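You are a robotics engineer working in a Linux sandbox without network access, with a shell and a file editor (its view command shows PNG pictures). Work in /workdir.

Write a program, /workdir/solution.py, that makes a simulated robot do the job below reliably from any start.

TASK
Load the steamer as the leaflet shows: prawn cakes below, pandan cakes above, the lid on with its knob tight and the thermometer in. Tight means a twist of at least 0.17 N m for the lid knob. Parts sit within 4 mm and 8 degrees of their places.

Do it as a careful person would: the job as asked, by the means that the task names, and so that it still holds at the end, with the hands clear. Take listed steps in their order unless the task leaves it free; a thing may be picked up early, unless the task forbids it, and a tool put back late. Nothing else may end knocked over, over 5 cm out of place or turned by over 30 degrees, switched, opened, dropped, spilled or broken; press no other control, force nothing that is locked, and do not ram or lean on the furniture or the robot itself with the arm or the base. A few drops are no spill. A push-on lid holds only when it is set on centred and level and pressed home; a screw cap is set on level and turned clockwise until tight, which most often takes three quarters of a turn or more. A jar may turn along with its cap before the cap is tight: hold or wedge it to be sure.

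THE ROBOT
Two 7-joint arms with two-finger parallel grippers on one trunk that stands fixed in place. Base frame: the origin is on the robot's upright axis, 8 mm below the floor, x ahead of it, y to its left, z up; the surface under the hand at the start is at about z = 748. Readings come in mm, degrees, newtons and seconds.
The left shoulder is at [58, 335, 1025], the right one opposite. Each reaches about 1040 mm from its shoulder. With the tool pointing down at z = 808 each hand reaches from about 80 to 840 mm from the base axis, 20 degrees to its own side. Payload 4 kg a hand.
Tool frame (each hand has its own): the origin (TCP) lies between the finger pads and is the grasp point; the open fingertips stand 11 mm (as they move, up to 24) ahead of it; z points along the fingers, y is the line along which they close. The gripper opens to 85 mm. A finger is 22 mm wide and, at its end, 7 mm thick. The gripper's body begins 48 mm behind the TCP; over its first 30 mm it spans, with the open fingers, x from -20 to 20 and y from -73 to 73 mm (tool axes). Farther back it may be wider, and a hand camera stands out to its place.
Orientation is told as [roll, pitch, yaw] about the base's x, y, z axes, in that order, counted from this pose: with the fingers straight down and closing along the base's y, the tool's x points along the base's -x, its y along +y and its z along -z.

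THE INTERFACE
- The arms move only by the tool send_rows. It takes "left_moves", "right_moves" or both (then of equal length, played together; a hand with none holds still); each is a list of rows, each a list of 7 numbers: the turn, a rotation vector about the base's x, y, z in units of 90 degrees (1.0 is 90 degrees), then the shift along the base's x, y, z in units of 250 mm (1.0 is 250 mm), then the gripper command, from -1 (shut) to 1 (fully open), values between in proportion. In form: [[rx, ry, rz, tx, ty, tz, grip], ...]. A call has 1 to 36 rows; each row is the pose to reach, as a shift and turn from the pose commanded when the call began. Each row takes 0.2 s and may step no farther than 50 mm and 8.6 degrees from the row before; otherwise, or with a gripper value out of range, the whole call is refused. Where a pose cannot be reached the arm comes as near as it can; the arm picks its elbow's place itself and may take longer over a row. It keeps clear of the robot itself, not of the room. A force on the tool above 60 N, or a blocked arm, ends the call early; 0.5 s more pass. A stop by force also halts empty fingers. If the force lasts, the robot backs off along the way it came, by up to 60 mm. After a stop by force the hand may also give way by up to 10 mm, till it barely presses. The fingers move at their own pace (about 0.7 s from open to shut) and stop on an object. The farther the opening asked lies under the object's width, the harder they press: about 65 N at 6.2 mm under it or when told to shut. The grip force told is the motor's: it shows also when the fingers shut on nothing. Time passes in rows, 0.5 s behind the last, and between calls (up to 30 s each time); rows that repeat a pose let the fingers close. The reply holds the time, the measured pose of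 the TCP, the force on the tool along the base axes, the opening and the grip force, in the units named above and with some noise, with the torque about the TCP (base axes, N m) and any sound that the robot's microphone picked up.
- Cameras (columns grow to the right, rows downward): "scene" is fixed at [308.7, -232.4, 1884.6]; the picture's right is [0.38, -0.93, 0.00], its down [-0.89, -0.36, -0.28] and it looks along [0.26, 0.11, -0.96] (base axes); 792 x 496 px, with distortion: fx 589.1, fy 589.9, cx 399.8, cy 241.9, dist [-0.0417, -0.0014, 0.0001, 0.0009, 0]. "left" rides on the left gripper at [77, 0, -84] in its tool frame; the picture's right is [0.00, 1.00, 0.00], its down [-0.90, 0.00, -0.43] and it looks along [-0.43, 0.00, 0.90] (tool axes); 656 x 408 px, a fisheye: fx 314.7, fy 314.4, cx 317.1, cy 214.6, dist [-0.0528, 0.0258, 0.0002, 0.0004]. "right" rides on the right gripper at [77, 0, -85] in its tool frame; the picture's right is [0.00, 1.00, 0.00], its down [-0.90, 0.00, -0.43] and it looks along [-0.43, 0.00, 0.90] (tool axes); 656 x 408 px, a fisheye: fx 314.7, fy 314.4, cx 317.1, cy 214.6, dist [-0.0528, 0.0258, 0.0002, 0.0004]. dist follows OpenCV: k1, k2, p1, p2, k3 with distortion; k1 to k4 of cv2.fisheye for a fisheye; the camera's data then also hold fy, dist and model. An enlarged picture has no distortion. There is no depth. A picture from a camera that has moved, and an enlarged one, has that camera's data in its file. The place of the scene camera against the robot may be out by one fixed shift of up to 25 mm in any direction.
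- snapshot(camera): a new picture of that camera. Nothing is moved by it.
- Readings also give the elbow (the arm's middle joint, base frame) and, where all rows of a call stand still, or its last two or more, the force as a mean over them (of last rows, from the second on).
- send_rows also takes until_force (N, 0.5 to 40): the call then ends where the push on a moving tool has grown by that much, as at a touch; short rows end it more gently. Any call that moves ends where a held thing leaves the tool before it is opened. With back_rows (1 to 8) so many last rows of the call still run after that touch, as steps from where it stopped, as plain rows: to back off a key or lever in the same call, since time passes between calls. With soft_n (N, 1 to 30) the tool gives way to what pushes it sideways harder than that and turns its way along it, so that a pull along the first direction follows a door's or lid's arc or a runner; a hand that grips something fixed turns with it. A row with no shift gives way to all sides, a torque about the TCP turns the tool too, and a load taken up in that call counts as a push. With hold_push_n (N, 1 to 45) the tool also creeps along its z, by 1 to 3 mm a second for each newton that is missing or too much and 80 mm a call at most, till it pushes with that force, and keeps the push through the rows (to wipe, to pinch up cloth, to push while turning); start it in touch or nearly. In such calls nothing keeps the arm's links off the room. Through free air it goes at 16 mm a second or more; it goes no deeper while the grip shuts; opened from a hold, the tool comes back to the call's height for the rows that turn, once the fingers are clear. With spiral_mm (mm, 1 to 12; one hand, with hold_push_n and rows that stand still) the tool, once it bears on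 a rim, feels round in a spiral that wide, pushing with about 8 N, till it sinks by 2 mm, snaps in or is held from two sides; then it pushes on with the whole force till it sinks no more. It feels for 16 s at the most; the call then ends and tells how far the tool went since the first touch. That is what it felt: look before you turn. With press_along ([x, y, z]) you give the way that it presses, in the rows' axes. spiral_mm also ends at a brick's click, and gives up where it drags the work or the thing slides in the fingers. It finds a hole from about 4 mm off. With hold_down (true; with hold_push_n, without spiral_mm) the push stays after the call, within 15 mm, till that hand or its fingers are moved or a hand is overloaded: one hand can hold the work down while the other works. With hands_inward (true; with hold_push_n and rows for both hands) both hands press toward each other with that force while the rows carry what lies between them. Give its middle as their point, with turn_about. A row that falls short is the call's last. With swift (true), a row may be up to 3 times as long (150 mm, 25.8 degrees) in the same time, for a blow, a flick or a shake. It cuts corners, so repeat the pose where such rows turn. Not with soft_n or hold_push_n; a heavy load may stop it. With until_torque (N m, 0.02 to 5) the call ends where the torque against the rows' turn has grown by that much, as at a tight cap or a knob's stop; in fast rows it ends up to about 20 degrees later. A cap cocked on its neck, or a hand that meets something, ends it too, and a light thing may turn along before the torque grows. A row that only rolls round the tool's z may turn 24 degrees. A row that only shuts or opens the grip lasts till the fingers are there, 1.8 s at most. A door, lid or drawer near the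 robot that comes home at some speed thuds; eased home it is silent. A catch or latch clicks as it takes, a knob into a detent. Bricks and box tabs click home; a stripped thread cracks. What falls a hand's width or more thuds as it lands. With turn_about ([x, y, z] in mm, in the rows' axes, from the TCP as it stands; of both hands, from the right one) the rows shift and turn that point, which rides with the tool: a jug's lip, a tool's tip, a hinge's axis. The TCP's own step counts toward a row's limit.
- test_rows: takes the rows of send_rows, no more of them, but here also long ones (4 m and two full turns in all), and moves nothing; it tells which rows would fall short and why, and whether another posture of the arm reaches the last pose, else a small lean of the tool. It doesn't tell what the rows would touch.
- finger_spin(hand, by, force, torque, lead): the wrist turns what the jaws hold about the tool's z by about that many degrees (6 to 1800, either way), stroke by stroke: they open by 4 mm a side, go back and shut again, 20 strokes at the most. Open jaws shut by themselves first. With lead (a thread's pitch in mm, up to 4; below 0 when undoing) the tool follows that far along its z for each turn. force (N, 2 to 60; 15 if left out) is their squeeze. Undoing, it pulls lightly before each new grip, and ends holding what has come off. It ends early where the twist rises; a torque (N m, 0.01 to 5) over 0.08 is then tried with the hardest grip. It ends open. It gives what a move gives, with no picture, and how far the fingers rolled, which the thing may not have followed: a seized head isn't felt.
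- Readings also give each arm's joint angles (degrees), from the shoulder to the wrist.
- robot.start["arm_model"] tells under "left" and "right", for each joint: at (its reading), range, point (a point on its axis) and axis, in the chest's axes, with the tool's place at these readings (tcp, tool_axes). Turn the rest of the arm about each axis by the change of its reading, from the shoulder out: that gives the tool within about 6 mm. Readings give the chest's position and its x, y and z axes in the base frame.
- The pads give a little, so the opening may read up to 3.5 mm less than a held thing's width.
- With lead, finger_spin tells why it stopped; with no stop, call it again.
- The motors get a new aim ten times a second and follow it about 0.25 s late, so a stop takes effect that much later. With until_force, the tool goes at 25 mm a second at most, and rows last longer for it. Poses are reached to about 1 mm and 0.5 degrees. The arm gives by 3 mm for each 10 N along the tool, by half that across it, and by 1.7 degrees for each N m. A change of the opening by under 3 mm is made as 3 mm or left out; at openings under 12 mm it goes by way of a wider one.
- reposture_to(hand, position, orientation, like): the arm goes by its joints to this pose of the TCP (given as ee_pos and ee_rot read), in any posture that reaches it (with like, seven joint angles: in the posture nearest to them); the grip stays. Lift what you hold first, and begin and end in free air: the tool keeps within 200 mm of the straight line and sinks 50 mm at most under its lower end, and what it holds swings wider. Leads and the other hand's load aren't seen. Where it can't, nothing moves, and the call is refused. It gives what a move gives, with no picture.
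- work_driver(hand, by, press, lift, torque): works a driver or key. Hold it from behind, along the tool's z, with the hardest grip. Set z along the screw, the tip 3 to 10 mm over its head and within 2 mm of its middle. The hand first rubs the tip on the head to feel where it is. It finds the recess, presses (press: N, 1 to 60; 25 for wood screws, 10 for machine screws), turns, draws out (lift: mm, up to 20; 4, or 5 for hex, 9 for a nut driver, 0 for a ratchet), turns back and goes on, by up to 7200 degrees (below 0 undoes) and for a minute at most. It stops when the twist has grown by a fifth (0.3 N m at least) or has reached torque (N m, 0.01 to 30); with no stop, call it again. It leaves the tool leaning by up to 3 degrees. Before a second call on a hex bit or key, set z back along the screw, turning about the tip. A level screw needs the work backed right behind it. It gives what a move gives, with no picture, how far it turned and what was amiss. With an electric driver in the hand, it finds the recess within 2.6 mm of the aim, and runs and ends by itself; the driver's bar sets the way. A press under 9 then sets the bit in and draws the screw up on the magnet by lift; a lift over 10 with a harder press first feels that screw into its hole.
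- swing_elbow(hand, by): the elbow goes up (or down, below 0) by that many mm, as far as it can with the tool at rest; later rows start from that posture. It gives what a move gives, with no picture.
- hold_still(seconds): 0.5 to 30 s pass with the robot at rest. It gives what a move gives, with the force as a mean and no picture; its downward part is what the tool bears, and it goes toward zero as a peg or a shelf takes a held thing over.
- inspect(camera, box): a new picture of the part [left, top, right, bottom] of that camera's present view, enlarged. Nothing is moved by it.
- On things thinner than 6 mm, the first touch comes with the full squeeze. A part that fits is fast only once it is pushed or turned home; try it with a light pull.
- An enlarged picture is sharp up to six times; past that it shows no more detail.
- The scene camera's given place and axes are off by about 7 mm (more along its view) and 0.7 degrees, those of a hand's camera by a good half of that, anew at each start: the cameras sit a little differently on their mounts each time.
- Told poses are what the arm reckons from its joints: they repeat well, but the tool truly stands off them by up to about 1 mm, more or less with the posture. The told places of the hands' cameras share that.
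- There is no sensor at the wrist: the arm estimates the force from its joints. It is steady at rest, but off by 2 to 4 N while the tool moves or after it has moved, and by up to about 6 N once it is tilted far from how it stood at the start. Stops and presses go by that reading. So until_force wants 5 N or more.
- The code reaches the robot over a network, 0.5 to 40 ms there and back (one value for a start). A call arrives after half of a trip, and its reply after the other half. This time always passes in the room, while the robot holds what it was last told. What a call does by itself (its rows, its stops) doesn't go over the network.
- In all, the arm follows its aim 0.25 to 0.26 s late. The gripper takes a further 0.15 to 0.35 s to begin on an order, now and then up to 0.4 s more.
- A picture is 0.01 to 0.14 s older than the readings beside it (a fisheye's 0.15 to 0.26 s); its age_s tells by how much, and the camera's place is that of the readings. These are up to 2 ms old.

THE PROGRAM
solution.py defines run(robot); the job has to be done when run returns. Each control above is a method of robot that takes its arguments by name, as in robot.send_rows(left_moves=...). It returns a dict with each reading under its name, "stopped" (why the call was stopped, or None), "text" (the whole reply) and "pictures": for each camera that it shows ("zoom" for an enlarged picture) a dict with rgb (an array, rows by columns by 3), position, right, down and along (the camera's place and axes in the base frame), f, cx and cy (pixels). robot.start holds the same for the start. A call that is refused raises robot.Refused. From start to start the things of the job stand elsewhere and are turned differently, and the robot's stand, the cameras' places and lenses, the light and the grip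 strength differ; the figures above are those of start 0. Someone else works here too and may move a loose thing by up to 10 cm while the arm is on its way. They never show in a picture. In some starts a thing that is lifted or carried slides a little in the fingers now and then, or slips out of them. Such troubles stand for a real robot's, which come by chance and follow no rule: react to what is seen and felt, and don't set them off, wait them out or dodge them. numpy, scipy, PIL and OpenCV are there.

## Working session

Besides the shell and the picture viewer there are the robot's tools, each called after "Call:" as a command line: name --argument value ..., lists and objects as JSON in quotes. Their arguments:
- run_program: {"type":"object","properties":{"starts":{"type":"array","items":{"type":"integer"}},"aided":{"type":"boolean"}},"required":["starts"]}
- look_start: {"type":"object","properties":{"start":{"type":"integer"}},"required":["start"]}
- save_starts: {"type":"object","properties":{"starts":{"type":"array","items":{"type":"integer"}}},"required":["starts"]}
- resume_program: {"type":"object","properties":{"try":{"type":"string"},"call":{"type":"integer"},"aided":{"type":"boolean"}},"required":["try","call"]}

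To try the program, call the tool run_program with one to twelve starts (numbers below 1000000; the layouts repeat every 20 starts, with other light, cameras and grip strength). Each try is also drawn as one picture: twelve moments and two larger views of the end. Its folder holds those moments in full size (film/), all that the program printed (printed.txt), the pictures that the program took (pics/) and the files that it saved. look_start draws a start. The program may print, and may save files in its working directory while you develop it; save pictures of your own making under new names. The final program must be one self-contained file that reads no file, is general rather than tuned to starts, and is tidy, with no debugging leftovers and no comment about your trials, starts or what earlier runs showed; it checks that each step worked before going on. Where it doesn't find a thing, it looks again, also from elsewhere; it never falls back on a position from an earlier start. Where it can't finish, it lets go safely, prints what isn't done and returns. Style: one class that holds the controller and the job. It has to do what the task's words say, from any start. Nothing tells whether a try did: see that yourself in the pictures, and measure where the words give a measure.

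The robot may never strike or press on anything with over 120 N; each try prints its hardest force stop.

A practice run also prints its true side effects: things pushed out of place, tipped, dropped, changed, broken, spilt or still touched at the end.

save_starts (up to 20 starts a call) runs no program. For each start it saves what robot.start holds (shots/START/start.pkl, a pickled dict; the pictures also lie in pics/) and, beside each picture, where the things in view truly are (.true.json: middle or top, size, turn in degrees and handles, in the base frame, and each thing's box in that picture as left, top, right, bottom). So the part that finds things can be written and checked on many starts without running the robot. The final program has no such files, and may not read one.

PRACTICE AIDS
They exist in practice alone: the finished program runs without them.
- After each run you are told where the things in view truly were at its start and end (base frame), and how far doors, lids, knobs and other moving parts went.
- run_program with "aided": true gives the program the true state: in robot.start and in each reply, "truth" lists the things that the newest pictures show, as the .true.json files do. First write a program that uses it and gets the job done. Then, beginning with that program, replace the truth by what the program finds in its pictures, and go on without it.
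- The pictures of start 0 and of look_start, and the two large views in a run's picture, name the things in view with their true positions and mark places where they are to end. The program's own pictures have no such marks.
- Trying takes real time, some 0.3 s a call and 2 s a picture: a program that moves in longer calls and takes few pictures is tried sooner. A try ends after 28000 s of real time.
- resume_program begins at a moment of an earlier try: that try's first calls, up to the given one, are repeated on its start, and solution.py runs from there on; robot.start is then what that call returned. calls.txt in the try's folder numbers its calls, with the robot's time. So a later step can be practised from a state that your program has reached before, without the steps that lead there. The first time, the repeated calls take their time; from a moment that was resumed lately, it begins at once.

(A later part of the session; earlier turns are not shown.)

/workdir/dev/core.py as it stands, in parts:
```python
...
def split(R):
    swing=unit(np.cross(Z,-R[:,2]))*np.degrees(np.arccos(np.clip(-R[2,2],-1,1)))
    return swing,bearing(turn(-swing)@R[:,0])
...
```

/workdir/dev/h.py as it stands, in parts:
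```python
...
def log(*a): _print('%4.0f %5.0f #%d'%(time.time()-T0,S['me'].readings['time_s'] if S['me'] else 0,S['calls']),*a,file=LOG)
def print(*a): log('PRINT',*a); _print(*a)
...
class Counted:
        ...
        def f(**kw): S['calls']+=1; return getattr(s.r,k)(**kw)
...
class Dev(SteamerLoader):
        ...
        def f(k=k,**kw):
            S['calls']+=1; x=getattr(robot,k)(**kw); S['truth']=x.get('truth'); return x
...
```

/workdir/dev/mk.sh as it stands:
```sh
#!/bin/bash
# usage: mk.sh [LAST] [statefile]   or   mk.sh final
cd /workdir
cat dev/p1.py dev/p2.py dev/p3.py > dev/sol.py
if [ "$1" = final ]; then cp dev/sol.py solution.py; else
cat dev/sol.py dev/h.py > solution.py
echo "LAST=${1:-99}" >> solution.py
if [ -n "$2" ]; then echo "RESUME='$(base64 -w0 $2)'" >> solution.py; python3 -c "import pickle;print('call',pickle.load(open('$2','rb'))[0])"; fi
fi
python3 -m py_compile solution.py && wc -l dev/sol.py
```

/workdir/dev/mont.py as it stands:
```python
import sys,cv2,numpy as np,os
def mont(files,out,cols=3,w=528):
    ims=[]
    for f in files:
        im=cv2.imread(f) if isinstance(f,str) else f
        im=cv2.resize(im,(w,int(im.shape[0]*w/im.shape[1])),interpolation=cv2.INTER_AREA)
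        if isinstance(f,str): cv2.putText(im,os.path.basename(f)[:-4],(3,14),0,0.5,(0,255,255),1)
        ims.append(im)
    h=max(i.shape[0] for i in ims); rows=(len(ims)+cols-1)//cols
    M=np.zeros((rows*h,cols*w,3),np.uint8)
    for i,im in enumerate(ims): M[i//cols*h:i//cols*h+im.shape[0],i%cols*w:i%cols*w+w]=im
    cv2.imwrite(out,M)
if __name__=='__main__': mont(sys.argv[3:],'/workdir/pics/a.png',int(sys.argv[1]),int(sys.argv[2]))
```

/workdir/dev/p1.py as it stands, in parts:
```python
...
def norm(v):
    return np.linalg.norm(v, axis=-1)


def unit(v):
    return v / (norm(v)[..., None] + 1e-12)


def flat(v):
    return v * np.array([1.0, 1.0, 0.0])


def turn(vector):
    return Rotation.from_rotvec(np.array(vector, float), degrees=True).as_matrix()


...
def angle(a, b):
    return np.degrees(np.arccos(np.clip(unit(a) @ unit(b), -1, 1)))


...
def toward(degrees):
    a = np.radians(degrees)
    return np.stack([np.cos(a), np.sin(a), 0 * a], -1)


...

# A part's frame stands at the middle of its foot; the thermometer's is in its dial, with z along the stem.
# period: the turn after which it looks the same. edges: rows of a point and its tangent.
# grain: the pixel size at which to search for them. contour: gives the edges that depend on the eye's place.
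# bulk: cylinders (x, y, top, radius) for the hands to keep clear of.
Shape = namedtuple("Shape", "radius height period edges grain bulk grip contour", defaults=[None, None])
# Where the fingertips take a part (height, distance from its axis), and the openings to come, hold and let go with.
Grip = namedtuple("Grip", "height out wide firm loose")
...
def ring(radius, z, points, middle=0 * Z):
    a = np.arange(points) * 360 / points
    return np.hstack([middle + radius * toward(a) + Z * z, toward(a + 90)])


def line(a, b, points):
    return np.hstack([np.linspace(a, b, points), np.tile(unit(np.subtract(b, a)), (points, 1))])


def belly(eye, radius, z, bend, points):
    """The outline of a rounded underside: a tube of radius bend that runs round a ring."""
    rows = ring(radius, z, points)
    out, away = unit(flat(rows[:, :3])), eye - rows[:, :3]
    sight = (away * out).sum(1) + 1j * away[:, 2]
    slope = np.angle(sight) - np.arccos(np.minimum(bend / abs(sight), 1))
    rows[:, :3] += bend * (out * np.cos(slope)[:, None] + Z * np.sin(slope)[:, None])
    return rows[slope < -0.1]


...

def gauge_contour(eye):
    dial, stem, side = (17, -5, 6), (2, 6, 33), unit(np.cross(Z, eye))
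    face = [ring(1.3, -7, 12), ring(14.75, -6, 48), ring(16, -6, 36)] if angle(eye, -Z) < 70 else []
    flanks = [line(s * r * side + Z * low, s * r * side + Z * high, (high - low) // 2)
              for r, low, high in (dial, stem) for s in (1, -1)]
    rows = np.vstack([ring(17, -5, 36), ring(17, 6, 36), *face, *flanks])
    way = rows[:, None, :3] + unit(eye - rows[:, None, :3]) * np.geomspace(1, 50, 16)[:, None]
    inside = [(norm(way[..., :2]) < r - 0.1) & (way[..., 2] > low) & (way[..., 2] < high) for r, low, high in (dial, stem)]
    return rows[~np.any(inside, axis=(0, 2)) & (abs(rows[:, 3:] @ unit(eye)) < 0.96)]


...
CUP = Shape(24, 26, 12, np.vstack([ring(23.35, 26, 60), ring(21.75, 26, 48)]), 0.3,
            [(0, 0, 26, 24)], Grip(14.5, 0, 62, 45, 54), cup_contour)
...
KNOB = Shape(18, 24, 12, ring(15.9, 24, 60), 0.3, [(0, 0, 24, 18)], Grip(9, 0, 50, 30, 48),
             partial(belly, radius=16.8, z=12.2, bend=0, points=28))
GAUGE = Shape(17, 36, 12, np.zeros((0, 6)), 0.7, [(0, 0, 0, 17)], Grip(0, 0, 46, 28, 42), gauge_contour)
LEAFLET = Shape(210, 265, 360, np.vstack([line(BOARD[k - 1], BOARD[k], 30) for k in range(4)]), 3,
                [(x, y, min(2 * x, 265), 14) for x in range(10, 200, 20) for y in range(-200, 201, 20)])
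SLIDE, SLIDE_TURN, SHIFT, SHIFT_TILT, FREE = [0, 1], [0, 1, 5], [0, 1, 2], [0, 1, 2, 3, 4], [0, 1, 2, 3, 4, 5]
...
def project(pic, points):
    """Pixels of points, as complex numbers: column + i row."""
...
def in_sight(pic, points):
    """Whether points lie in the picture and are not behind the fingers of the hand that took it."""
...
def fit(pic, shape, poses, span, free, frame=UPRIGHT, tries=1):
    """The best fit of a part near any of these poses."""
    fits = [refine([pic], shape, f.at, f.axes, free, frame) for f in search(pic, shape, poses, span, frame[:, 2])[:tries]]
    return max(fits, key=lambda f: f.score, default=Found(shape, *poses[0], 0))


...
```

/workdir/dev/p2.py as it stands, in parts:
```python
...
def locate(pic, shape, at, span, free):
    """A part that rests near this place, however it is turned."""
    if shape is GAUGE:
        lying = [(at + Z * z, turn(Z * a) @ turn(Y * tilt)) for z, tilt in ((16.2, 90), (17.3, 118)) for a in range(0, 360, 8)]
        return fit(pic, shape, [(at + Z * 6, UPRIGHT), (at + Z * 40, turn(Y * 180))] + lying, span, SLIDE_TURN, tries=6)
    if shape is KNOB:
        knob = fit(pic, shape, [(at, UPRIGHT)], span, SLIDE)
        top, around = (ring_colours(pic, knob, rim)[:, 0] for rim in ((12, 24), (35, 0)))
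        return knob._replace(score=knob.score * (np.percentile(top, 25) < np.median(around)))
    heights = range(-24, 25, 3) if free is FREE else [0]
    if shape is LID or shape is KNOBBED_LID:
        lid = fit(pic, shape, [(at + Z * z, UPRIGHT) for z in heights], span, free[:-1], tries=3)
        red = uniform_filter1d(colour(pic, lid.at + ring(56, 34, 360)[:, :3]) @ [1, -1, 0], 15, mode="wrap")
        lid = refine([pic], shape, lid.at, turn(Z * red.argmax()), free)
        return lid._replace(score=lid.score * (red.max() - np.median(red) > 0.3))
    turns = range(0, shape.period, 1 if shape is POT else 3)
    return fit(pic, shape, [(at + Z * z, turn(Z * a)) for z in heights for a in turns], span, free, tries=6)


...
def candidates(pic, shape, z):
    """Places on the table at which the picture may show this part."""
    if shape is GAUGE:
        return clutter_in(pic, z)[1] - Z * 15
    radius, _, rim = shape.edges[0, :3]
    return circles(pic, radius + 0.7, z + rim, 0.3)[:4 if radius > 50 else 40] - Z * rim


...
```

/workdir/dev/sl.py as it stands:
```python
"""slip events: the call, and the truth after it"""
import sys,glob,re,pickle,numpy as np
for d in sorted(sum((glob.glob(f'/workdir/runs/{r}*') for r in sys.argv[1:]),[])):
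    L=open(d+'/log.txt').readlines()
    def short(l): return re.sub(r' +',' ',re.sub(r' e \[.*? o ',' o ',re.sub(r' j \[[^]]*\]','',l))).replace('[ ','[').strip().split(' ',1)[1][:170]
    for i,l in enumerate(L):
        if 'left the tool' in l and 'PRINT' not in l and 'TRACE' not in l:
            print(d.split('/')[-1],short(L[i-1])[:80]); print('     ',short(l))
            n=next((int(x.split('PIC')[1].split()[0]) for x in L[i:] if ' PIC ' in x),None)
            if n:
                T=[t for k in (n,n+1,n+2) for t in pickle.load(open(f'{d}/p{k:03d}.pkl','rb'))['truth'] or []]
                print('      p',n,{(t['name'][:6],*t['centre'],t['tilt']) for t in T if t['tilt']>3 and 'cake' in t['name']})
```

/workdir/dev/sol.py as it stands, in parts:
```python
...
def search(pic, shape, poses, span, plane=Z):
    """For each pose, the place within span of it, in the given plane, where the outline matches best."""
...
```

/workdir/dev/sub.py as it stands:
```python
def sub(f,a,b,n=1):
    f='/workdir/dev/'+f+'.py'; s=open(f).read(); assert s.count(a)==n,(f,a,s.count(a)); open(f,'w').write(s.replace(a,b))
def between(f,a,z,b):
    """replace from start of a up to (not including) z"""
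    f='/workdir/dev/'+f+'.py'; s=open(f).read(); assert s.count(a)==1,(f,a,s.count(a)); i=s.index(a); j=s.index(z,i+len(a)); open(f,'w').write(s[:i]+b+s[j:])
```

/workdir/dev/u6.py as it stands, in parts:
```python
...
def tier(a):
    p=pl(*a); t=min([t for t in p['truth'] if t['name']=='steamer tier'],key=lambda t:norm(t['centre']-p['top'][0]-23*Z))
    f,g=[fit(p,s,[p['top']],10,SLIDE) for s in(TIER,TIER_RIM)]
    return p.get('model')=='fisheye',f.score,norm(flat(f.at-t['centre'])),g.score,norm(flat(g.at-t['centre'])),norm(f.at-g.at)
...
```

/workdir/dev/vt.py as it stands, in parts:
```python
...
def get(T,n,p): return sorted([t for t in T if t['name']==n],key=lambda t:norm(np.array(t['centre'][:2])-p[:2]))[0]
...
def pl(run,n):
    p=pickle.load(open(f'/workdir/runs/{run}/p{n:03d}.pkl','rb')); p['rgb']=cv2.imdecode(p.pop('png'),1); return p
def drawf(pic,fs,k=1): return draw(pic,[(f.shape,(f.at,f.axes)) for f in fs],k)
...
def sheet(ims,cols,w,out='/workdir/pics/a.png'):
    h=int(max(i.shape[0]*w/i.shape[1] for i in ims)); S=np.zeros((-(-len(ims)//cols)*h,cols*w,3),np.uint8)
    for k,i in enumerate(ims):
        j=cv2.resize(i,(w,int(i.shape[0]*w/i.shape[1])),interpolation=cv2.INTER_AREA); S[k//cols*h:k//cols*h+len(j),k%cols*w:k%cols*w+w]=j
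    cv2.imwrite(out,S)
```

```bash
cd /workdir && cat dev/vt.py dev/e0.py dev/res.py dev/st.sh dev/lg.sh dev/sub.py dev/x2.py dev/x3.py; ls dev; ls runs/043_start304 | head -20
```

```text
import sys,pickle,glob,time,os
sys.path.insert(0,'/workdir/dev')
from sol import *
from mont import mont
np.set_printoptions(precision=2,suppress=True,linewidth=220)
def load(f,x=None):
    p=pickle.load(open(f+'.pkl','rb'))
    if isinstance(p['hand'],str):
        h=p['hand']; p['name']=h; p['hand']=(*p['poses'][h],p.get('opening',{h:85})[h])
    return p if x is None else corrected(p,x[p['name']])
def corrected(pic,x):
    A=np.stack([pic['right'],pic['down'],pic['along']],1); B=A@turn(x[3:6])
    return {**pic,'position':pic['position']+A@x[:3],'right':B[:,0],'down':B[:,1],'along':B[:,2]}
def draw(pic,items,k=1):
    im=cv2.resize(pic['rgb'][...,::-1],None,fx=k,fy=k,interpolation=cv2.INTER_CUBIC)
    for shape,f in items:
        for u in outline(pic,shape,f[0],f[1])[1]:
            u=(u+.5+.5j)*k-.5-.5j; cv2.circle(im,(int(u.real*16),int(u.imag*16)),20,(255,0,255),-1,cv2.LINE_AA,4)
    return im
def truth(run): return pickle.load(open(run+'/truth.pkl','rb'))
def get(T,n,p): return sorted([t for t in T if t['name']==n],key=lambda t:norm(np.array(t['centre'][:2])-p[:2]))[0]
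def foot(t): return np.array([*t['centre'][:2],t['foot_top_z'][0]])
import json
def shot(s,h):
    st=pickle.load(open(f'/workdir/shots/{s}/start.pkl','rb')); p=dict(st['pictures'][h])
    p['hand']=(np.array(st[h+'_ee_pos']),Rotation.from_euler('xyz',st[h+'_ee_rot'],degrees=True).as_matrix()@np.diag([-1.,1,-1]),85)
    T={}
    for c in('scene','left','right'):
        for t in json.load(open(f'/workdir/shots/{s}/pics/000_{c}.true.json'))['things']: T[(t['name'],tuple(t['centre']))]=t
    return p,list(T.values())
SHOTS=list(range(20))+list(range(200,260))
def pl(run,n):
    p=pickle.load(open(f'/workdir/runs/{run}/p{n:03d}.pkl','rb')); p['rgb']=cv2.imdecode(p.pop('png'),1); return p
def drawf(pic,fs,k=1): return draw(pic,[(f.shape,(f.at,f.axes)) for f in fs],k)
def pics_of(run,caller):
    return [int(l.split('PIC')[1].split()[0]) for l in open(f'/workdir/runs/{run}/log.txt') if ' PIC ' in l and l.split()[-1]==caller]
def sheet(ims,cols,w,out='/workdir/pics/a.png'):
    h=int(max(i.shape[0]*w/i.shape[1] for i in ims)); S=np.zeros((-(-len(ims)//cols)*h,cols*w,3),np.uint8)
    for k,i in enumerate(ims):
        j=cv2.resize(i,(w,int(i.shape[0]*w/i.shape[1])),interpolation=cv2.INTER_AREA); S[k//cols*h:k//cols*h+len(j),k%cols*w:k%cols*w+w]=j
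    cv2.imwrite(out,S)
import numpy as np
def run(robot):
    G={'left':30,'right':18}; last=[None]
    def show(r,tag=''):
        p=robot.snapshot(camera='right'); T=sorted({(t['name'],tuple(t['centre'])):t for t in p['truth']}.values(),key=lambda t:t['centre'][2])
        s=' | '.join('%d %d %d %d'%(*t['centre'],t['yaw']) for t in T if t['name'] in('steamer tier','steamer pot'))+' '+str([t['tilt'] for t in T if 'cake' in t['name'] and t['tilt']])
        print(tag,*[x for h in('left','right') for x in(h[0].upper(),*r[h+'_ee_pos'],'a',r[h+'_ee_rot'][2],'F',*r[h+'_contact_force'],'M',r[h+'_moment'][2],'o',r[h+'_opening'],r[h+'_gripper_force'])],(r['stopped'] or '')[:150],*['%s %d %d %d y%d t%d'%(t['name'][-4:],*t['centre'],t['yaw'],t['tilt']) for t in T if t['name'] in('steamer lid','lid knob')],'|| '+s if s!=last[0] else ''); last[0]=s
        return r['stopped']
    def go(a=0,z=0,g=None,n=1,x=0,y=0,h='left',**kw):
        if g is not None: G[h]=g
        return robot.send_rows(**{h+'_moves':[[0,0,a*k/n/90,x*k/n/250,y*k/n/250,z*k/n/250,G[h]/42.5-1] for k in range(1,n+1)]},**kw)
    def text(r): print([l[:300] for l in r['text'].split('\n') if not l.startswith(('stops so','left_','right_','chest','left joints','right joints'))])
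"""end state per run, from the pictures' truth (aided) """
import sys,glob,re
for run in sys.argv[1:]:
    for d in sorted(glob.glob(f'/workdir/runs/{run}*')):
        step=0; out=[]
        for l in open(d+'/log.txt'):
            if ' STEP ' in l: step=int(l.split('STEP')[1].split()[0])
            if ' PRINT ' in l: out.append('%d%s %s'%(step,l.split()[2],l.split('PRINT')[1].strip().replace('Setback: ','')[:60]))
        print(d.split('/')[-1],l.split()[:3],*out,sep='; ')
#!/bin/bash
# st.sh run step [pattern] [width]
awk "/STEP $2 /{f=1} /STEP $(($2+1)) /{f=0} f" runs/$1/log.txt | grep -E "${3:-.}" | sed -E 's/^ *[0-9]+ +[0-9]+ //; s/ +/ /g; s/\[ /[/g; s/ \]/]/g; s/steamer //; s/thermometer/th/; s/stopped in row ([0-9]+) \((left|right) hand\): the force on the tool changed.*/TOUCH/; s/\. / /g; s/\.\]/]/g' | cut -c1-${4:-170}
#!/bin/bash
# lg.sh run pattern [width]
grep -E "$2" runs/$1/log.txt | sed -E 's/^ *[0-9]+ +[0-9]+ //; s/ +/ /g; s/\[ /[/g; s/ \]/]/g; s/steamer //; s/stopped in row ([0-9]+) \((left|right) hand\): the force on the tool changed.*/TOUCH/' | cut -c1-${3:-170}
def sub(f,a,b,n=1):
    f='/workdir/dev/'+f+'.py'; s=open(f).read(); assert s.count(a)==n,(f,a,s.count(a)); open(f,'w').write(s.replace(a,b))
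def between(f,a,z,b):
    """replace from start of a up to (not including) z"""
    f='/workdir/dev/'+f+'.py'; s=open(f).read(); assert s.count(a)==1,(f,a,s.count(a)); i=s.index(a); j=s.index(z,i+len(a)); open(f,'w').write(s[:i]+b+s[j:])

Dev.fill=lambda s,f: True
_play=Dev.play
def play(s,h,stops,*a,**k):
    try: return _play(s,h,stops,*a,**k)
    finally:
        if S.get('step') in (9,10) and h=='left' and s.opening[h]==30:
            s.robot.snapshot(camera='right'); T=S['truth']
            T={(t['name'],round(t['centre'][2]/9)):t for t in T}.values()
            log('TRUTH',' | '.join('%d %d %d %d'%(*t['centre'],t['yaw']) for t in sorted(T,key=lambda t:t['centre'][2]) if t['name'] in('steamer pot','steamer tier','steamer lid','lid knob')),'S%.0f'%s.screwed,h[0],s.opening[h],sys._getframe(2).f_code.co_name)
Dev.play=play

_play=Dev.play
def play(s,h,stops,*a,**k):
    try: return _play(s,h,stops,*a,**k)
    finally:
        if S.get('step') in (9,10) and h=='left':
            s.robot.snapshot(camera='left'); T=S['truth']
            T={(t['name'],tuple(t['centre'])):t for t in T}.values()
            log('TRUTH',' | '.join('%d %d %d %d t%d'%(*t['centre'],t['yaw'],t['tilt']) for t in sorted(T,key=lambda t:t['centre'][2]) if t['name'] in('steamer pot','steamer tier','steamer lid','lid knob')),[t['tilt'] for t in T if 'cake' in t['name']],'S%.0f'%s.screwed,s.opening[h])
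Dev.play=play
a.py
base.py
cal0.py
cal0_left.npy
cal0_right.npy
cal1.py
core.py
e0.py
e1.py
e2.py
e3.py
e4.py
e5.py
e6.py
e7.py
e8.py
e9.py
ed.py
g1.py
h.py
lg.sh
mk.sh
mont.py
ov.py
p1.py
p2.py
p3.py
p3_old.py
p3_v2.py
prof.py
res.py
sl.py
sol.py
solold.py
st.sh
sub.py
t1.py
t2.py
t3.py
t4.py
t5.py
t6.py
t7.py
t8.py
tg.sh
tj.py
tk.py
tr.py
ts.py
tz.py
u1.py
u2.py
u3.py
u4.py
u5.py
u6.py
u7.py
u8.py
util.py
vt.py
x1.py
x2.py
x3.py
calls.txt
film
film.png
log.txt
p001.pkl
p002.pkl
p003.pkl
p004.pkl
p005.pkl
p006.pkl
p007.pkl
p008.pkl
p009.pkl
p010.pkl
p011.pkl
p012.pkl
p013.pkl
p014.pkl
p015.pkl
p016.pkl
```

```bash
cd /workdir && sed -i 's|    L=open(d+./log.txt.).readlines()|    if not glob.glob(d+"/log.txt"): continue\n    L=open(d+"/log.txt").readlines()|' dev/sl.py; python3 dev/sl.py $(ls runs | sed 's/_.*//' | uniq | tail -24) 2>&1 | sed 's/stopped in row/row/; s/(.* hand): the held.*//' | cut -c1-200 | tail -70; ls -d runs/02[2-9]* runs/03* runs/04* | wc -l
```

```text
023_start13 560 #313 r move<set_opening [806.4 -419.2 772.6] h-122 l45 o 32.9 31.0
      562 #314 r move<grasp [806.2 -419.3 796.1] h-122 l45 o 28.1 0.3 row 3 
      p 85 set()
023_start13 597 #333 r move<grasp [809.3 -417.5 795.8] h-117 l45 o 32.9 31.5
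      598 #334 r travel<insert_gauge [779. -376. 832.3] h-98 l45 o 28.1 0.0 row 4 
      p 90 set()
025_start9 145 #76 r play<move [691.1 -402.9 786.5] h0 l0 o 4.6 61.7
      147 #77 r play<move [690.7 -402.7 810.6] h-0 l0 o 0.0 52.0 row 3 
      p 30 set()
035_start300 276 #152 TRACE ['persist', 'stack', 'carry', 'grasp', 'move', 'play', 'play'] th
      277 #153 l move<set_opening [519. 387.3 989. ] h-0 l0 o 54.3 0.1 row 1 
      p 50 set()
035_start303 342 #194 l move<grasp [356.4 278.8 796.6] h-12 l0 o 47.2 24.6
      346 #195 l travel<load_cake [450.5 46.7 939.1] h-70 l0 o 53.6 1.7 row 14 
      p 64 set()
035_start304 619 #393 l round_knob<stroke [562.4 -27.3 956. ] h-64 l0 o 31.7 31.6 GIVE [-0.1 
      620 #394 l round_knob<stroke [561.1 -27.3 956.8] h-66 l1 o 28.7 7.1 row 2 
      p 93 set()
035_start308 655 #410 l round_knob<stroke [523.8 -105.5 958.8] h-79 l0 o 29.3 4.7 GIVE [0.6 0
      656 #411 l round_knob<stroke [524.3 -105.2 958.5] h-83 l0 o 27.9 1.1 row 2 
      p 105 set()
043_start304 287 #162 r play<move [404.4 -232.5 796.8] h12 l0 o 47.5 18.0
      289 #163 r play<travel [476.4 -147.7 938.6] h22 l0 o 44.9 0.1 row 8 
      p 53 {('pandan', 455.0, -195.0, 749.0, 180)}
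043_start304 776 #402 r play<move [380.6 11.3 773.5] h24 l0 o 46.9 18.0
      777 #403 r play<move [380.5 11.4 797.7] h24 l0 o 44.9 0.0 row 3 
      p 153 {('pandan', 455.0, -195.0, 749.0, 180)}
043_start308 183 #99 l play<move [553.1 360.8 778.5] h-60 l15 o 46.7 16.0
      184 #100 l play<move [553.5 360.7 802.1] h-60 l15 o 44.8 0.0 row 3 
      p 36 {('prawn ', 545.0, 384.0, 760.0, 54)}
043_start308 439 #226 l play<move [385. 219.2 800.1] h-36 l0 o 46.7 17.9
      441 #227 l play<travel [419.3 163.8 833.6] h-23 l0 o 44.5 0.0 row 4 
      p 86 {('prawn ', 545.0, 384.0, 760.0, 54)}
043_start318 183 #94 l play<move [367.1 78.1 805.7] h-36 l0 o 46.8 22.2
      186 #95 l play<travel [433.9 -164.5 910.5] h-114 l0 o 45.6 0.2 row 13 
      p 36 {('prawn ', 439.0, -161.0, 839.0, 180)}
69
```

```bash
cd /workdir && dev/lg.sh 043_start309 "PIC|STEP" 100 | awk '/STEP 8/{f=1} f' | head -30; dev/lg.sh 043_start304 "PIC (5[0-9]|6[0-3]) " 100;  dev/lg.sh 043_start308 "PIC (3[4-9]|4[0-3]) " 100; dev/lg.sh 043_start318 "PIC (3[4-9]|4[0-3]) " 100
```

```text
#248 STEP 8 set_knob
#250 PIC 78 right sweep
#251 PIC 79 right likely_places
#252 PIC 80 right likely_places
#253 PIC 81 right likely_places
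#255 PIC 82 right look_closely
#257 PIC 83 right look_closely
#258 PIC 84 right set_knob
#262 PIC 85 right grasp
#268 PIC 86 right regard
#269 PIC 87 right carry
#275 PIC 88 right knob_on
#275 STEP 9 tighten
#279 PIC 89 right look_closely
#285 PIC 90 left knob_offset
#289 PIC 91 left knob_offset
#408 STEP 10 straighten_lid
#414 PIC 92 right look_closely
#424 PIC 93 right look_closely
#424 STEP 11 insert_gauge
#426 PIC 94 right sweep
#427 PIC 95 right likely_places
#428 PIC 96 right likely_places
#429 PIC 97 right likely_places
#430 PIC 98 right likely_places
#432 PIC 99 right look_closely
#434 PIC 100 right look_closely
#435 PIC 101 right insert_gauge
#437 PIC 102 right grasp
#443 PIC 103 right regard
#150 PIC 50 right regard
#156 PIC 51 right look_closely
#158 PIC 52 right grasp
#167 PIC 53 right look_closely
#168 PIC 54 right find_cake
#170 PIC 55 right sweep
#177 PIC 56 left sweep
#179 PIC 57 left sweep
#181 PIC 58 left sweep
#183 PIC 59 left sweep
#185 PIC 60 left sweep
#187 PIC 61 left sweep
#189 PIC 62 left sweep
#191 PIC 63 left sweep
#94 PIC 34 left load_cake
#96 PIC 35 left grasp
#104 PIC 36 left look_closely
#105 PIC 37 left find_cake
#107 PIC 38 left sweep
#114 PIC 39 left sweep
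#116 PIC 40 left sweep
#118 PIC 41 left sweep
#120 PIC 42 left sweep
#122 PIC 43 left sweep
#88 PIC 34 left load_cake
#90 PIC 35 left grasp
#99 PIC 36 left look_closely
#100 PIC 37 left find_cake
#102 PIC 38 left sweep
#109 PIC 39 left sweep
#111 PIC 40 left sweep
#113 PIC 41 left sweep
#115 PIC 42 left sweep
#117 PIC 43 left sweep
```

View /workdir/pics/a.png

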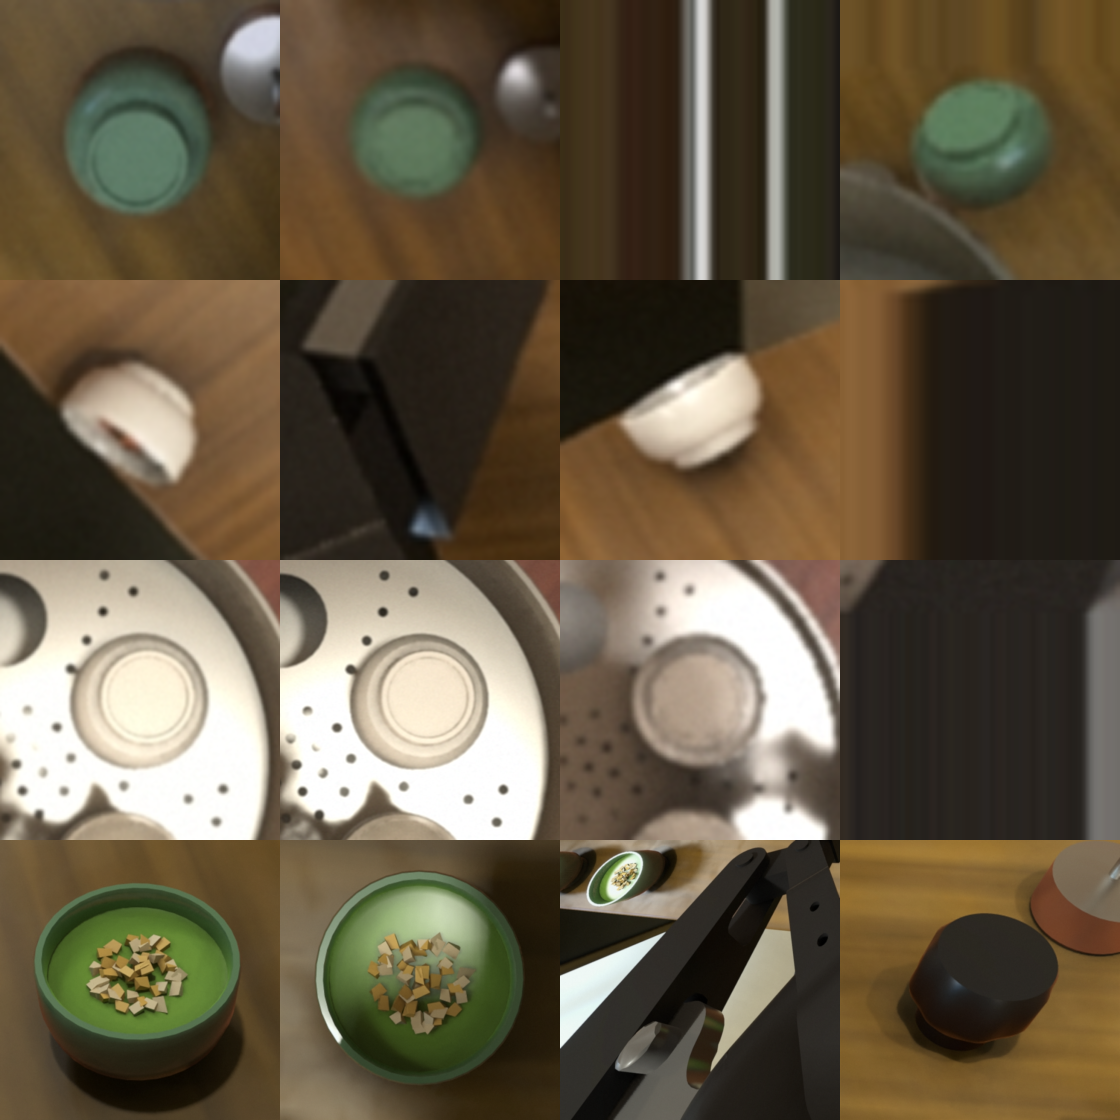

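```bash
cd /workdir/dev && python3 -c "
from vt import *
ims=[pl('043_start308',n)['rgb'][...,::-1] for n in (35,38,40)]+[pl('043_start309',n)['rgb'][...,::-1] for n in (83,85,88)]
sheet(ims,3,520)
"; cd ..; dev/lg.sh 043_start308 "#(9[4-9]|10[0-3]) " 200
```

```text
#94 PIC 34 left load_cake
#94 fit steady_top tier [525.4 -106.5 808.4] yaw 51.5 tilt 0.0 score 0.63 ERR [0.4 0.5 0.4] yaw -0.5 ttilt 0
#94 fit cup_near cake [507.5 -157. 815.6] yaw 0.0 tilt 0.4 score 0.80 ERR [-0.5 -0.1 0.6] yaw 0.0 ttilt 0
#94 fit cup_near cake [507.5 -157. 815.6] yaw 0.0 tilt 0.4 score 0.80 ERR [-0.5 -0.1 0.6] yaw 0.0 ttilt 0
#95 l play<travel [559.5 352.5 824.5] h-60 l15 e [0.2 0.2 0.3] 0.2 F [0. -0.9 1.2] M0.12 o 62.3 0.1 j [8 45 5 84 10 60 50] 
#96 PIC 35 left grasp
#96 fit grasp cake [551.3 363.4 740.4] yaw -0.2 tilt 0.0 score 0.84 ERR [0.3 -0.6 0.4] yaw 0.0 ttilt 0
#97 l play<move [556.7 354.2 806.6] h-60 l15 e [-0.1 0.5 -0.2] 0.2 F [1.4 0.5 0.9] M0.19 o 62.3 0.1 j [8 46 5 86 10 57 50] 
#98 l play<move [552.9 361.2 777.7] h-60 l15 e [-0.1 0.8 -0.2] 0.2 F [1.8 0. 2.1] M0.05 o 62.3 0.0 j [7 49 5 88 11 53 49] 
#99 l play<move [553.1 360.8 778.5] h-60 l15 e [0.1 0.4 0.6] 0.2 F [0.5 -0.3 -0.3] M0.15 o 46.7 16.0 j [7 49 5 87 11 53 49] 
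#100 l play<move [553.5 360.7 802.1] h-60 l15 e [0.5 0.3 0.2] 0.2 F [0.5 0.4 -0.3] M-0.01 o 44.8 0.0 j [7 46 5 87 11 56 50] stopped in row 3 (left hand): the held thing left the tool; the commanded po
#100 TRACE ['fill', 'load_cake', 'grasp', 'move', 'play', 'play', 'play'] the prawn cake 4 slipped out of the left hand
#101 l play<move [553.4 360.7 802.] h-60 l15 e [-0.1 0. -0.1] 0.0 F [0.5 0.4 -0.2] M0.00 o 52.8 0.0 j [7 46 5 87 11 56 50] 
#102 l play<move [553.3 360.5 832.5] h-60 l15 e [-0.2 -0.2 0.4] 0.1 F [1.2 0.8 -1.3] M-0.02 o 52.8 0.0 j [7 44 5 86 11 60 50] 
#103 l play<travel [501.9 -84.9 982.6] h-43 l25 e [0.1 -0. -0.1] 0.3 F [0.7 0.3 1.1] M0.02 o 85.1 0.1 j [43 27 1 88 -1 39 2] 
```

View /workdir/pics/a.png

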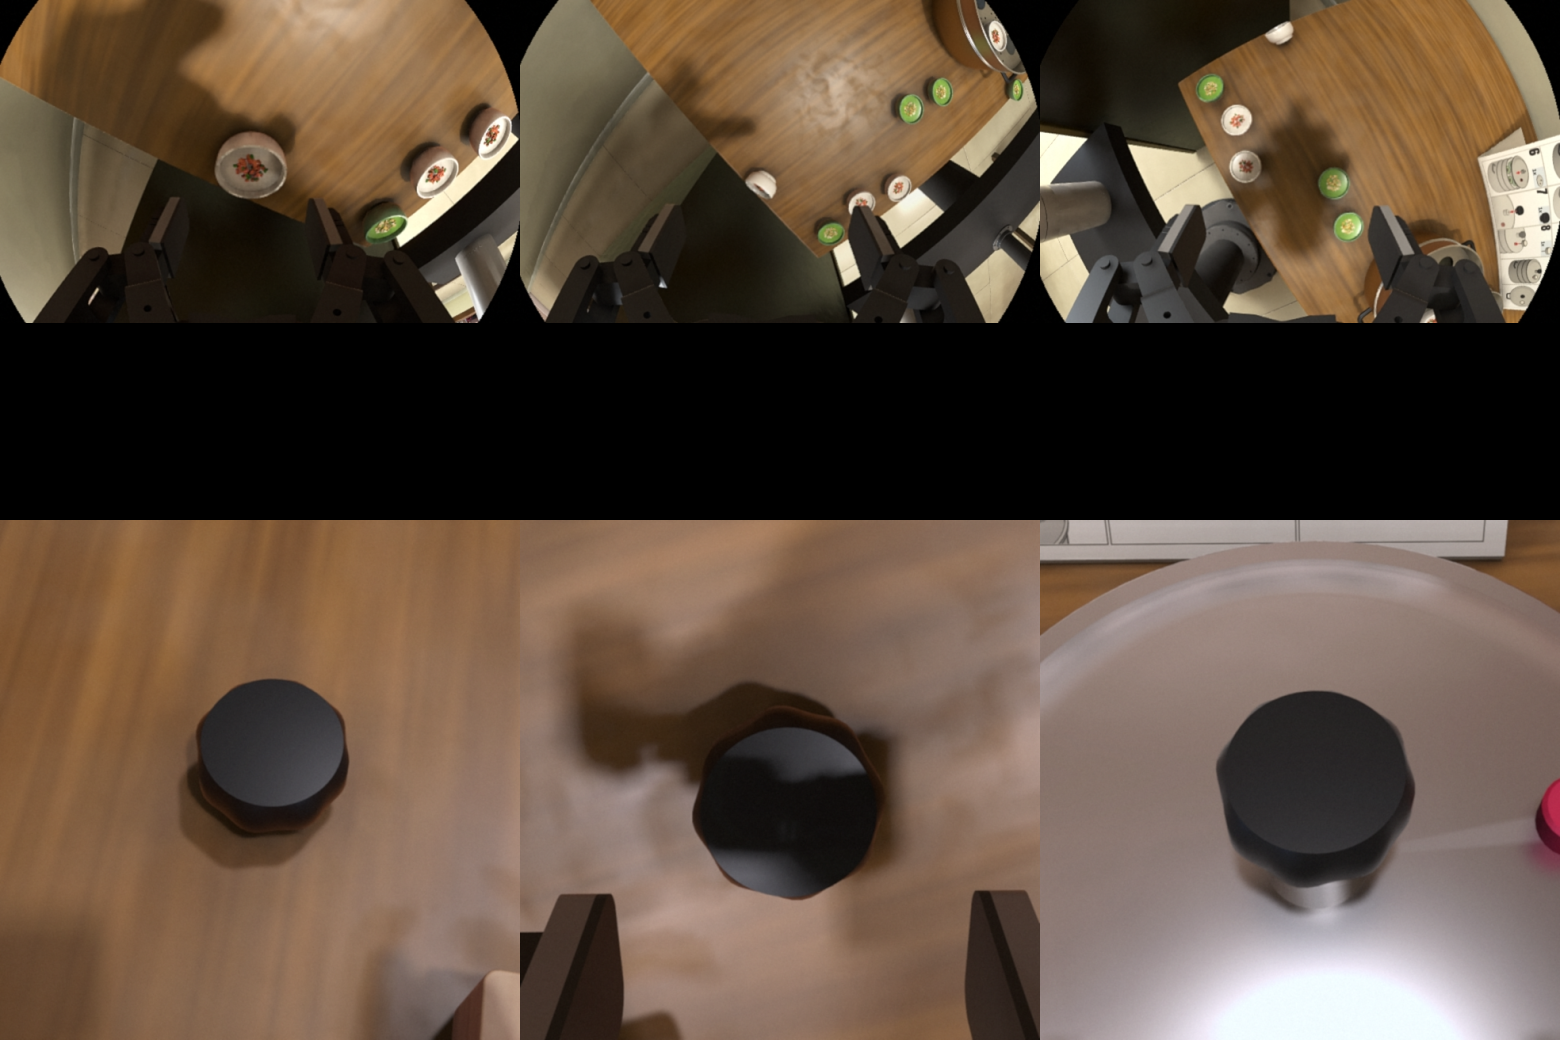

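```bash
cd /workdir && cat > dev/gs.py <<'E'
import sys,glob,re,os
for d in sorted(sum((glob.glob(f'/workdir/runs/{r}*') for r in sys.argv[1:]),[])):
    if not os.path.exists(d+'/log.txt'): continue
    L=open(d+'/log.txt').readlines(); step=0; out=[]; tier=[]
    for i,l in enumerate(L):
        if ' STEP ' in l: step=int(l.split('STEP')[1].split()[0])
        if 'fit grasp' in l and i+5<len(L):
            m=[re.search(r' o ([\d.]+) ([\d.]+)',x) for x in L[i+3:i+6]]
            if not m[0]: continue
            slip=any('left the tool' in x for x in L[i+3:i+7])
            reg=[x for x in L[i+5:i+12] if 'in_fingers' in x]
            tt=reg[0].split()[-1] if reg else '-'
            (out if step in(4,6) else tier).append('%s/%.0f%s'%(m[0][1],float(m[0][2]),'*' if slip else 't'+tt if tt not in('0','1') else ''))
    if out: print(d.split('/')[-1],tier[:1],' '.join(out))
E
python3 dev/gs.py 02 03 04
```

```text
020_start0 ['3.3/61t-'] 47.5/17t- 47.3/18t- 48.0/23t- 47.3/18t- 47.5/18t- 47.5/18t- 47.3/18t- 47.5/18t- 47.3/18t- 47.3/18t- 47.5/18t- 47.3/17t- 47.3/18t- 46.9/19t-
020_start1 ['4.3/36t-'] 47.3/17t- 47.3/18t- 47.6/16t- 47.6/18t- 47.3/19t- 47.6/17t- 47.6/18t- 47.6/17t- 48.1/18t- 45.2/0t- 47.3/18t- 45.2/0t- 45.2/0t- 45.2/0t- 47.3/18t- 48.4/18t- 48.4/18t- 48.7/18t- 46.7/17t-
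020_start2 ['4.3/88t-'] 47.5/22t- 46.7/23t- 47.5/16t- 47.2/16t- 46.7/23t- 47.5/23t- 47.2/23t- 47.5/23t- 46.7/25t- 46.7/24t- 47.5/25t-
020_start3 ['24.8/0t-'] 46.9/18t- 47.5/17t- 47.2/18t- 47.2/18t- 47.5/19t- 47.5/18t- 47.2/18t- 47.2/18t- 47.2/18t- 47.5/19t-
020_start4 ['5.3/92t-'] 45.1/0t- 47.5/33t- 47.3/21t- 47.5/14t- 46.8/14t- 47.5/25t- 47.5/24t- 47.5/24t- 46.8/23t- 48.0/24t- 47.3/23t- 47.5/16t-
026_start10 ['5.2/52'] 47.5/16 47.5/16 47.2/16 47.5/16
026_start15 ['5.2/62'] 47.6/16 47.3/18 47.6/17 47.3/17 47.3/17 47.6/16 47.6/17 47.3/17 47.6/17 47.6/18
026_start16 ['4.8/93'] 46.8/24 47.6/16 47.2/23 46.8/24 47.6/15 46.8/24 46.8/20 47.6/22 47.2/22 47.2/25
026_start18 ['3.2/93'] 46.7/27 47.6/17 47.6/18 47.6/19 47.6/16 47.6/15 47.6/20 47.6/19 46.7/14 47.3/13
026_start19 ['3.6/85'] 47.7/12 47.7/23 46.8/22 47.7/15 47.1/22 46.8/22 47.1/13 47.1/24 46.8/22 47.7/15
026_start2 ['4.3/88'] 47.5/22 47.2/22 47.5/16 47.2/17 46.7/24 47.5/23 46.7/24 46.7/25 47.5/25 47.5/17
026_start6 ['4.8/92'] 47.5/14 47.2/23 46.8/24 47.5/15 47.5/12 48.0/16 47.5/13 47.5/17 47.2/23 46.8/24 47.5/18
026_start8 ['33.6/0t-'] 47.6/12 47.6/15 46.8/20 47.2/19 47.6/12 47.6/21 47.2/20 47.6/15 46.8/21 46.8/20
035_start300 ['3.3/70'] 47.7/19 47.7/18 47.7/19 47.7/18 47.7/19 47.7/18 47.7/19 47.7/19 47.7/20 47.7/18
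035_start301 ['4.1/71'] 47.5/20 47.5/19 47.5/19 46.7/18 47.5/20 47.5/19 47.5/19 47.5/19 47.2/20 46.7/19
035_start303 ['5.2/94'] 47.2/22 47.2/14 47.6/25 47.6/13 47.2/24 47.6/23 47.2/25 47.2/25* 46.8/24 48.4/17t9 47.2/23 47.6/15
035_start304 ['5.3/31'] 47.5/17 47.5/17 47.5/17 47.2/18 47.5/18 47.5/17 47.5/17 47.2/18 47.5/18 47.5/18
035_start305 ['3.6/49'] 47.2/16 47.6/16 47.6/16 47.6/16 47.2/16t2 47.6/16 46.8/16 47.6/16 47.6/16 47.2/15
035_start307 ['4.9/38'] 47.3/18 47.6/18 47.3/18 47.6/17 47.6/18 47.3/19 47.6/18 47.6/18 47.6/18 47.3/18
035_start308 ['4.0/57'] 47.7/15 47.7/17 47.7/17 47.7/18 46.7/16 47.7/18 47.7/17 47.1/16 46.7/16 46.7/16
035_start309 ['3.3/31'] 47.5/20 47.5/17 47.5/21 47.5/20 46.9/20 47.5/20 70.3/0t- 47.5/20 47.2/20 47.5/20 47.5/20
035_start310 ['5.1/29'] 70.5/0t- 46.8/17 47.7/18 47.1/18 47.7/18 47.7/18 47.7/18 47.7/18 47.1/18 46.8/17 47.7/18
035_start311 ['4.7/80'] 47.7/13 47.7/13 47.7/22 47.1/21 47.7/13 47.7/13 47.7/15 47.1/14 47.7/22 47.7/21
035_start312 ['32.8/0t-'] 47.6/14 47.6/23 47.6/24 47.2/13 47.6/13 47.2/24 47.6/13 47.6/17 47.6/18 47.6/17
035_start317 ['4.8/51'] 47.6/16 47.2/16 46.8/16 47.2/15 47.6/15 47.6/16 47.6/16 46.8/16 47.6/16 47.6/15
043_start302 ['4.5/54'] 47.6/16 47.6/17 47.6/16 47.3/16 46.8/16 47.6/17 47.3/16 46.8/16 47.3/16 47.6/16
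043_start304 ['5.3/31'] 47.5/18 47.5/18 47.5/18 47.2/19 46.9/18 47.5/17* 47.2/18 47.5/18 47.5/18 46.9/18* 47.5/18
043_start308 ['4.0/58'] 47.7/16 47.7/17 46.7/16* 47.7/16 46.7/18* 47.7/17
043_start309 ['5.3/33'] 47.5/20 47.5/20 47.5/20 47.2/21 47.5/20 47.5/20 47.2/19 47.5/20 47.5/20 47.5/20
043_start310 ['4.5/28t2'] 47.7/18 46.8/17 47.1/18 47.1/17 47.1/18 47.7/18 47.7/18 47.1/18 46.8/17 46.8/18
043_start313 ['3.9/71'] 47.6/12 47.3/18 47.3/20 47.6/19 47.6/19 47.3/20 47.6/12 47.6/19 46.8/19 47.6/12
043_start314 ['3.2/65'] 47.1/18 47.1/17 47.1/18 47.7/19 47.7/19 47.7/18 47.7/17 47.1/19 47.7/18 46.7/18
043_start318 ['3.1/82'] 47.2/22 46.8/22* 47.7/23 47.7/22 47.7/22 47.7/22 47.2/22 47.2/23 47.2/22 47.2/23 47.2/22 46.8/21 46.8/22 46.8/21
```

```bash
cd /workdir/dev && cp p1.py p1_v3.py && cp p2.py p2_v3.py && cp p3.py p3_v3.py && cat > ed.py <<'E'
from sub import *
sub('p1','''# bulk: cylinders (x, y, top, radius) for the hands to keep clear of.
Shape = namedtuple("Shape", "radius height period edges grain bulk grip contour", defaults=[None, None])''',
'''# bulk: cylinders (x, y, top, radius) for the hands to keep clear of. rests: the heights and tilts at which it may lie.
Shape = namedtuple("Shape", "radius height period edges grain bulk grip contour rests", defaults=[None] * 3)''')
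sub('p1',"# A part's frame stands at the middle of its foot; the thermometer's is in its dial, with z along the stem.",
"# An upright part's frame stands at the middle of its foot; one that may lie any way has it in its widest piece.")
sub('p1','''    slope = np.angle(sight) - np.arccos(np.minimum(bend / abs(sight), 1))''','''    slope = np.angle(sight) - np.sign(sight.imag) * np.arccos(np.minimum(bend / abs(sight), 1))''')
sub('p1','return rows[slope < -0.1]','return rows[slope < -0.1 * (eye[2] > z)]')
between('p1','def gauge_contour(eye):','HOLES = ','''def drums_contour(eye, drums, marks):
    """What is seen of a pile of drums (radius, foot, top): their flanks, and the marks that they do not hide."""
    side = unit(np.cross(Z, eye))
    flanks = [line(s * r * side + Z * low, s * r * side + Z * high, (high - low) // 2) for r, low, high in drums for s in (1, -1)]
    rows = np.vstack(marks + flanks)
    way = rows[:, None, :3] + unit(eye - rows[:, None, :3]) * np.geomspace(1, 50, 16)[:, None]
    inside = [(norm(way[..., :2]) < r - 0.1) & (way[..., 2] > low) & (way[..., 2] < high) for r, low, high in drums]
    return rows[~np.any(inside, axis=(0, 2)) & (abs(rows[:, 3:] @ unit(eye)) < 0.96)]


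def gauge_contour(eye):
    face = [ring(1.3, -7, 12), ring(14.75, -6, 48), ring(16, -6, 36)] if angle(eye, -Z) < 70 else []
    return drums_contour(eye, [(17, -5, 6), (2, 6, 33)], [ring(17, -5, 36), ring(17, 6, 36), *face])


def fallen_cup_contour(eye):
    marks = [ring(23.35, 6, 60), ring(21.75, 6, 30), ring(15.5, -20, 40), ring(13.5, -20, 20), belly(eye, 12.4, -5.8, 11.1, 60)]
    return drums_contour(eye, [(23.4, -6, 6), (15.5, -20, -16)], marks)


def fallen_knob_contour(eye):
    return drums_contour(eye, [(17, -6, 6), (11, -18, -10)], [ring(16.5, 6, 48), ring(17, -6, 48), ring(11, -18, 30)])


def any_way(*corners):
    """The heights and tilts at which a round part with these corners (radius, z) may lie."""
    return [(max(np.array(corners) @ toward(tilt - 90)[:2]), tilt) for tilt in range(0, 181, 15)]


''')
between('p1','GAUGE = Shape(','LEAFLET = ','''GAUGE = Shape(17, 36, 12, np.zeros((0, 6)), 0.7, [(0, 0, 0, 17)], Grip(0, 0, 46, 28, 42), gauge_contour,
              [(6, 0), (40, 180), (16.2, 90), (17.3, 118)])
FALLEN_CUP = Shape(24, -20, 12, GAUGE.edges, 0.9, [(0, 0, 0, 24)], CUP.grip, fallen_cup_contour,
                   any_way((23.4, 6), (23.4, -6), (20.3, -13.7), (15.5, -20)))
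FALLEN_KNOB = Shape(18, -18, 12, GAUGE.edges, 0.8, [(0, 0, 0, 18)], KNOB.grip, fallen_knob_contour,
                    any_way((16.5, 6), (17, -6), (11, -18)))
''')
between('p2','    if shape is GAUGE:\n        lying','    if shape is KNOB:','''    if shape.rests:
        poses = [(at + Z * z, turn(Z * a) @ turn(Y * tilt)) for z, tilt in shape.rests for a in range(0, 360 if tilt % 180 else 1, 8)]
        return fit(pic, shape, poses, span, SLIDE_TURN if shape is GAUGE else free, tries=6)
''')
sub('p2','''    if shape is GAUGE:
        return clutter_in''','''    if shape.rests:
        return clutter_in''')
E
python3 ed.py && ./mk.sh && cat > v1.py <<'E'
from vt import *
ims=[]
for run,ns in (('043_start304',(53,55,61,65,66,67,68)),('043_start308',(38,40,41,42,43)),('043_start318',(36,37,38))):
    for n in ns:
        p=pl(run,n); T=[t for t in p['truth'] if 'cake' in t['name'] and t['tilt']>20]
        if not T: continue
        c=np.array(T[0]['centre'],float)
        if not in_sight(p,c[None])[0]: continue
        z=p['table'] if run[-2:]!='18' else p['top'][0][2]+12.5
        C=candidates(p,FALLEN_CUP,z); d=norm(flat(C-c)) if len(C) else np.array([99])
        t=time.time(); f=locate(p,FALLEN_CUP,flat(c)+Z*z+[8,-9,0],22,SLIDE_TURN if p.get('model')=='fisheye' else FREE)
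        print(run,n,p['rgb'].shape,'cand',d.argmin(),len(C),'%.0f'%d.min(),'err',f.at-7*f.axes[:,2]-c,'tilt %.0f/%d'%(angle(f.axes[:,2],Z),T[0]['tilt']),'s %.2f'%f.score,'%.1fs'%(time.time()-t))
        k=int(max(1,400/(90*p['f']/norm(c-p['position'])))); im=cv2.copyMakeBorder(drawf(p,[f],k),200,200,200,200,0); u=project(p,c)*k
        ims.append(im[int(u.imag):int(u.imag)+400,int(u.real):int(u.real)+400])
sheet(ims,4,330)
E
python3 v1.py
```

```text
1302 dev/sol.py
043_start304 53 (656, 656, 3) cand 5 19 43 err [ -0.61   0.58 -12.03] tilt 1/180 s 0.91 1.0s
043_start304 55 (408, 656, 3) cand 2 29 44 err [0.56 8.79 5.05] tilt 15/180 s 0.78 0.7s
043_start304 61 (408, 656, 3) cand 18 41 12 err [2.53 9.86 5.05] tilt 15/180 s 0.87 0.6s
043_start304 65 (408, 656, 3) cand 1 32 51 err [8.18 0.64 7.49] tilt 30/180 s 0.88 0.6s
043_start304 68 (408, 656, 3) cand 0 31 46 err [5.32 1.98 5.05] tilt 15/180 s 0.75 0.8s
043_start308 38 (408, 656, 3) cand 0 17 21 err [ 2.43 -3.34 -3.02] tilt 15/54 s 0.68 0.8s
043_start308 40 (408, 656, 3) cand 7 23 20 err [-0.35 -4.14 -3.02] tilt 15/54 s 0.74 0.7s
043_start308 43 (408, 656, 3) cand 8 27 25 err [ 2.   -3.66  2.76] tilt 75/54 s 0.70 0.7s
043_start318 36 (656, 656, 3) cand 4 10 50 err [ 0.56 -1.27 -9.5 ] tilt 13/180 s 0.88 0.7s
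043_start318 37 (656, 656, 3) cand 2 4 52 err [-1.95  0.96 -7.77] tilt 12/180 s 0.89 1.0s
043_start318 38 (408, 656, 3) cand 5 28 39 err [0.04 0.4  0.09] tilt 0/180 s 0.84 0.9s
```

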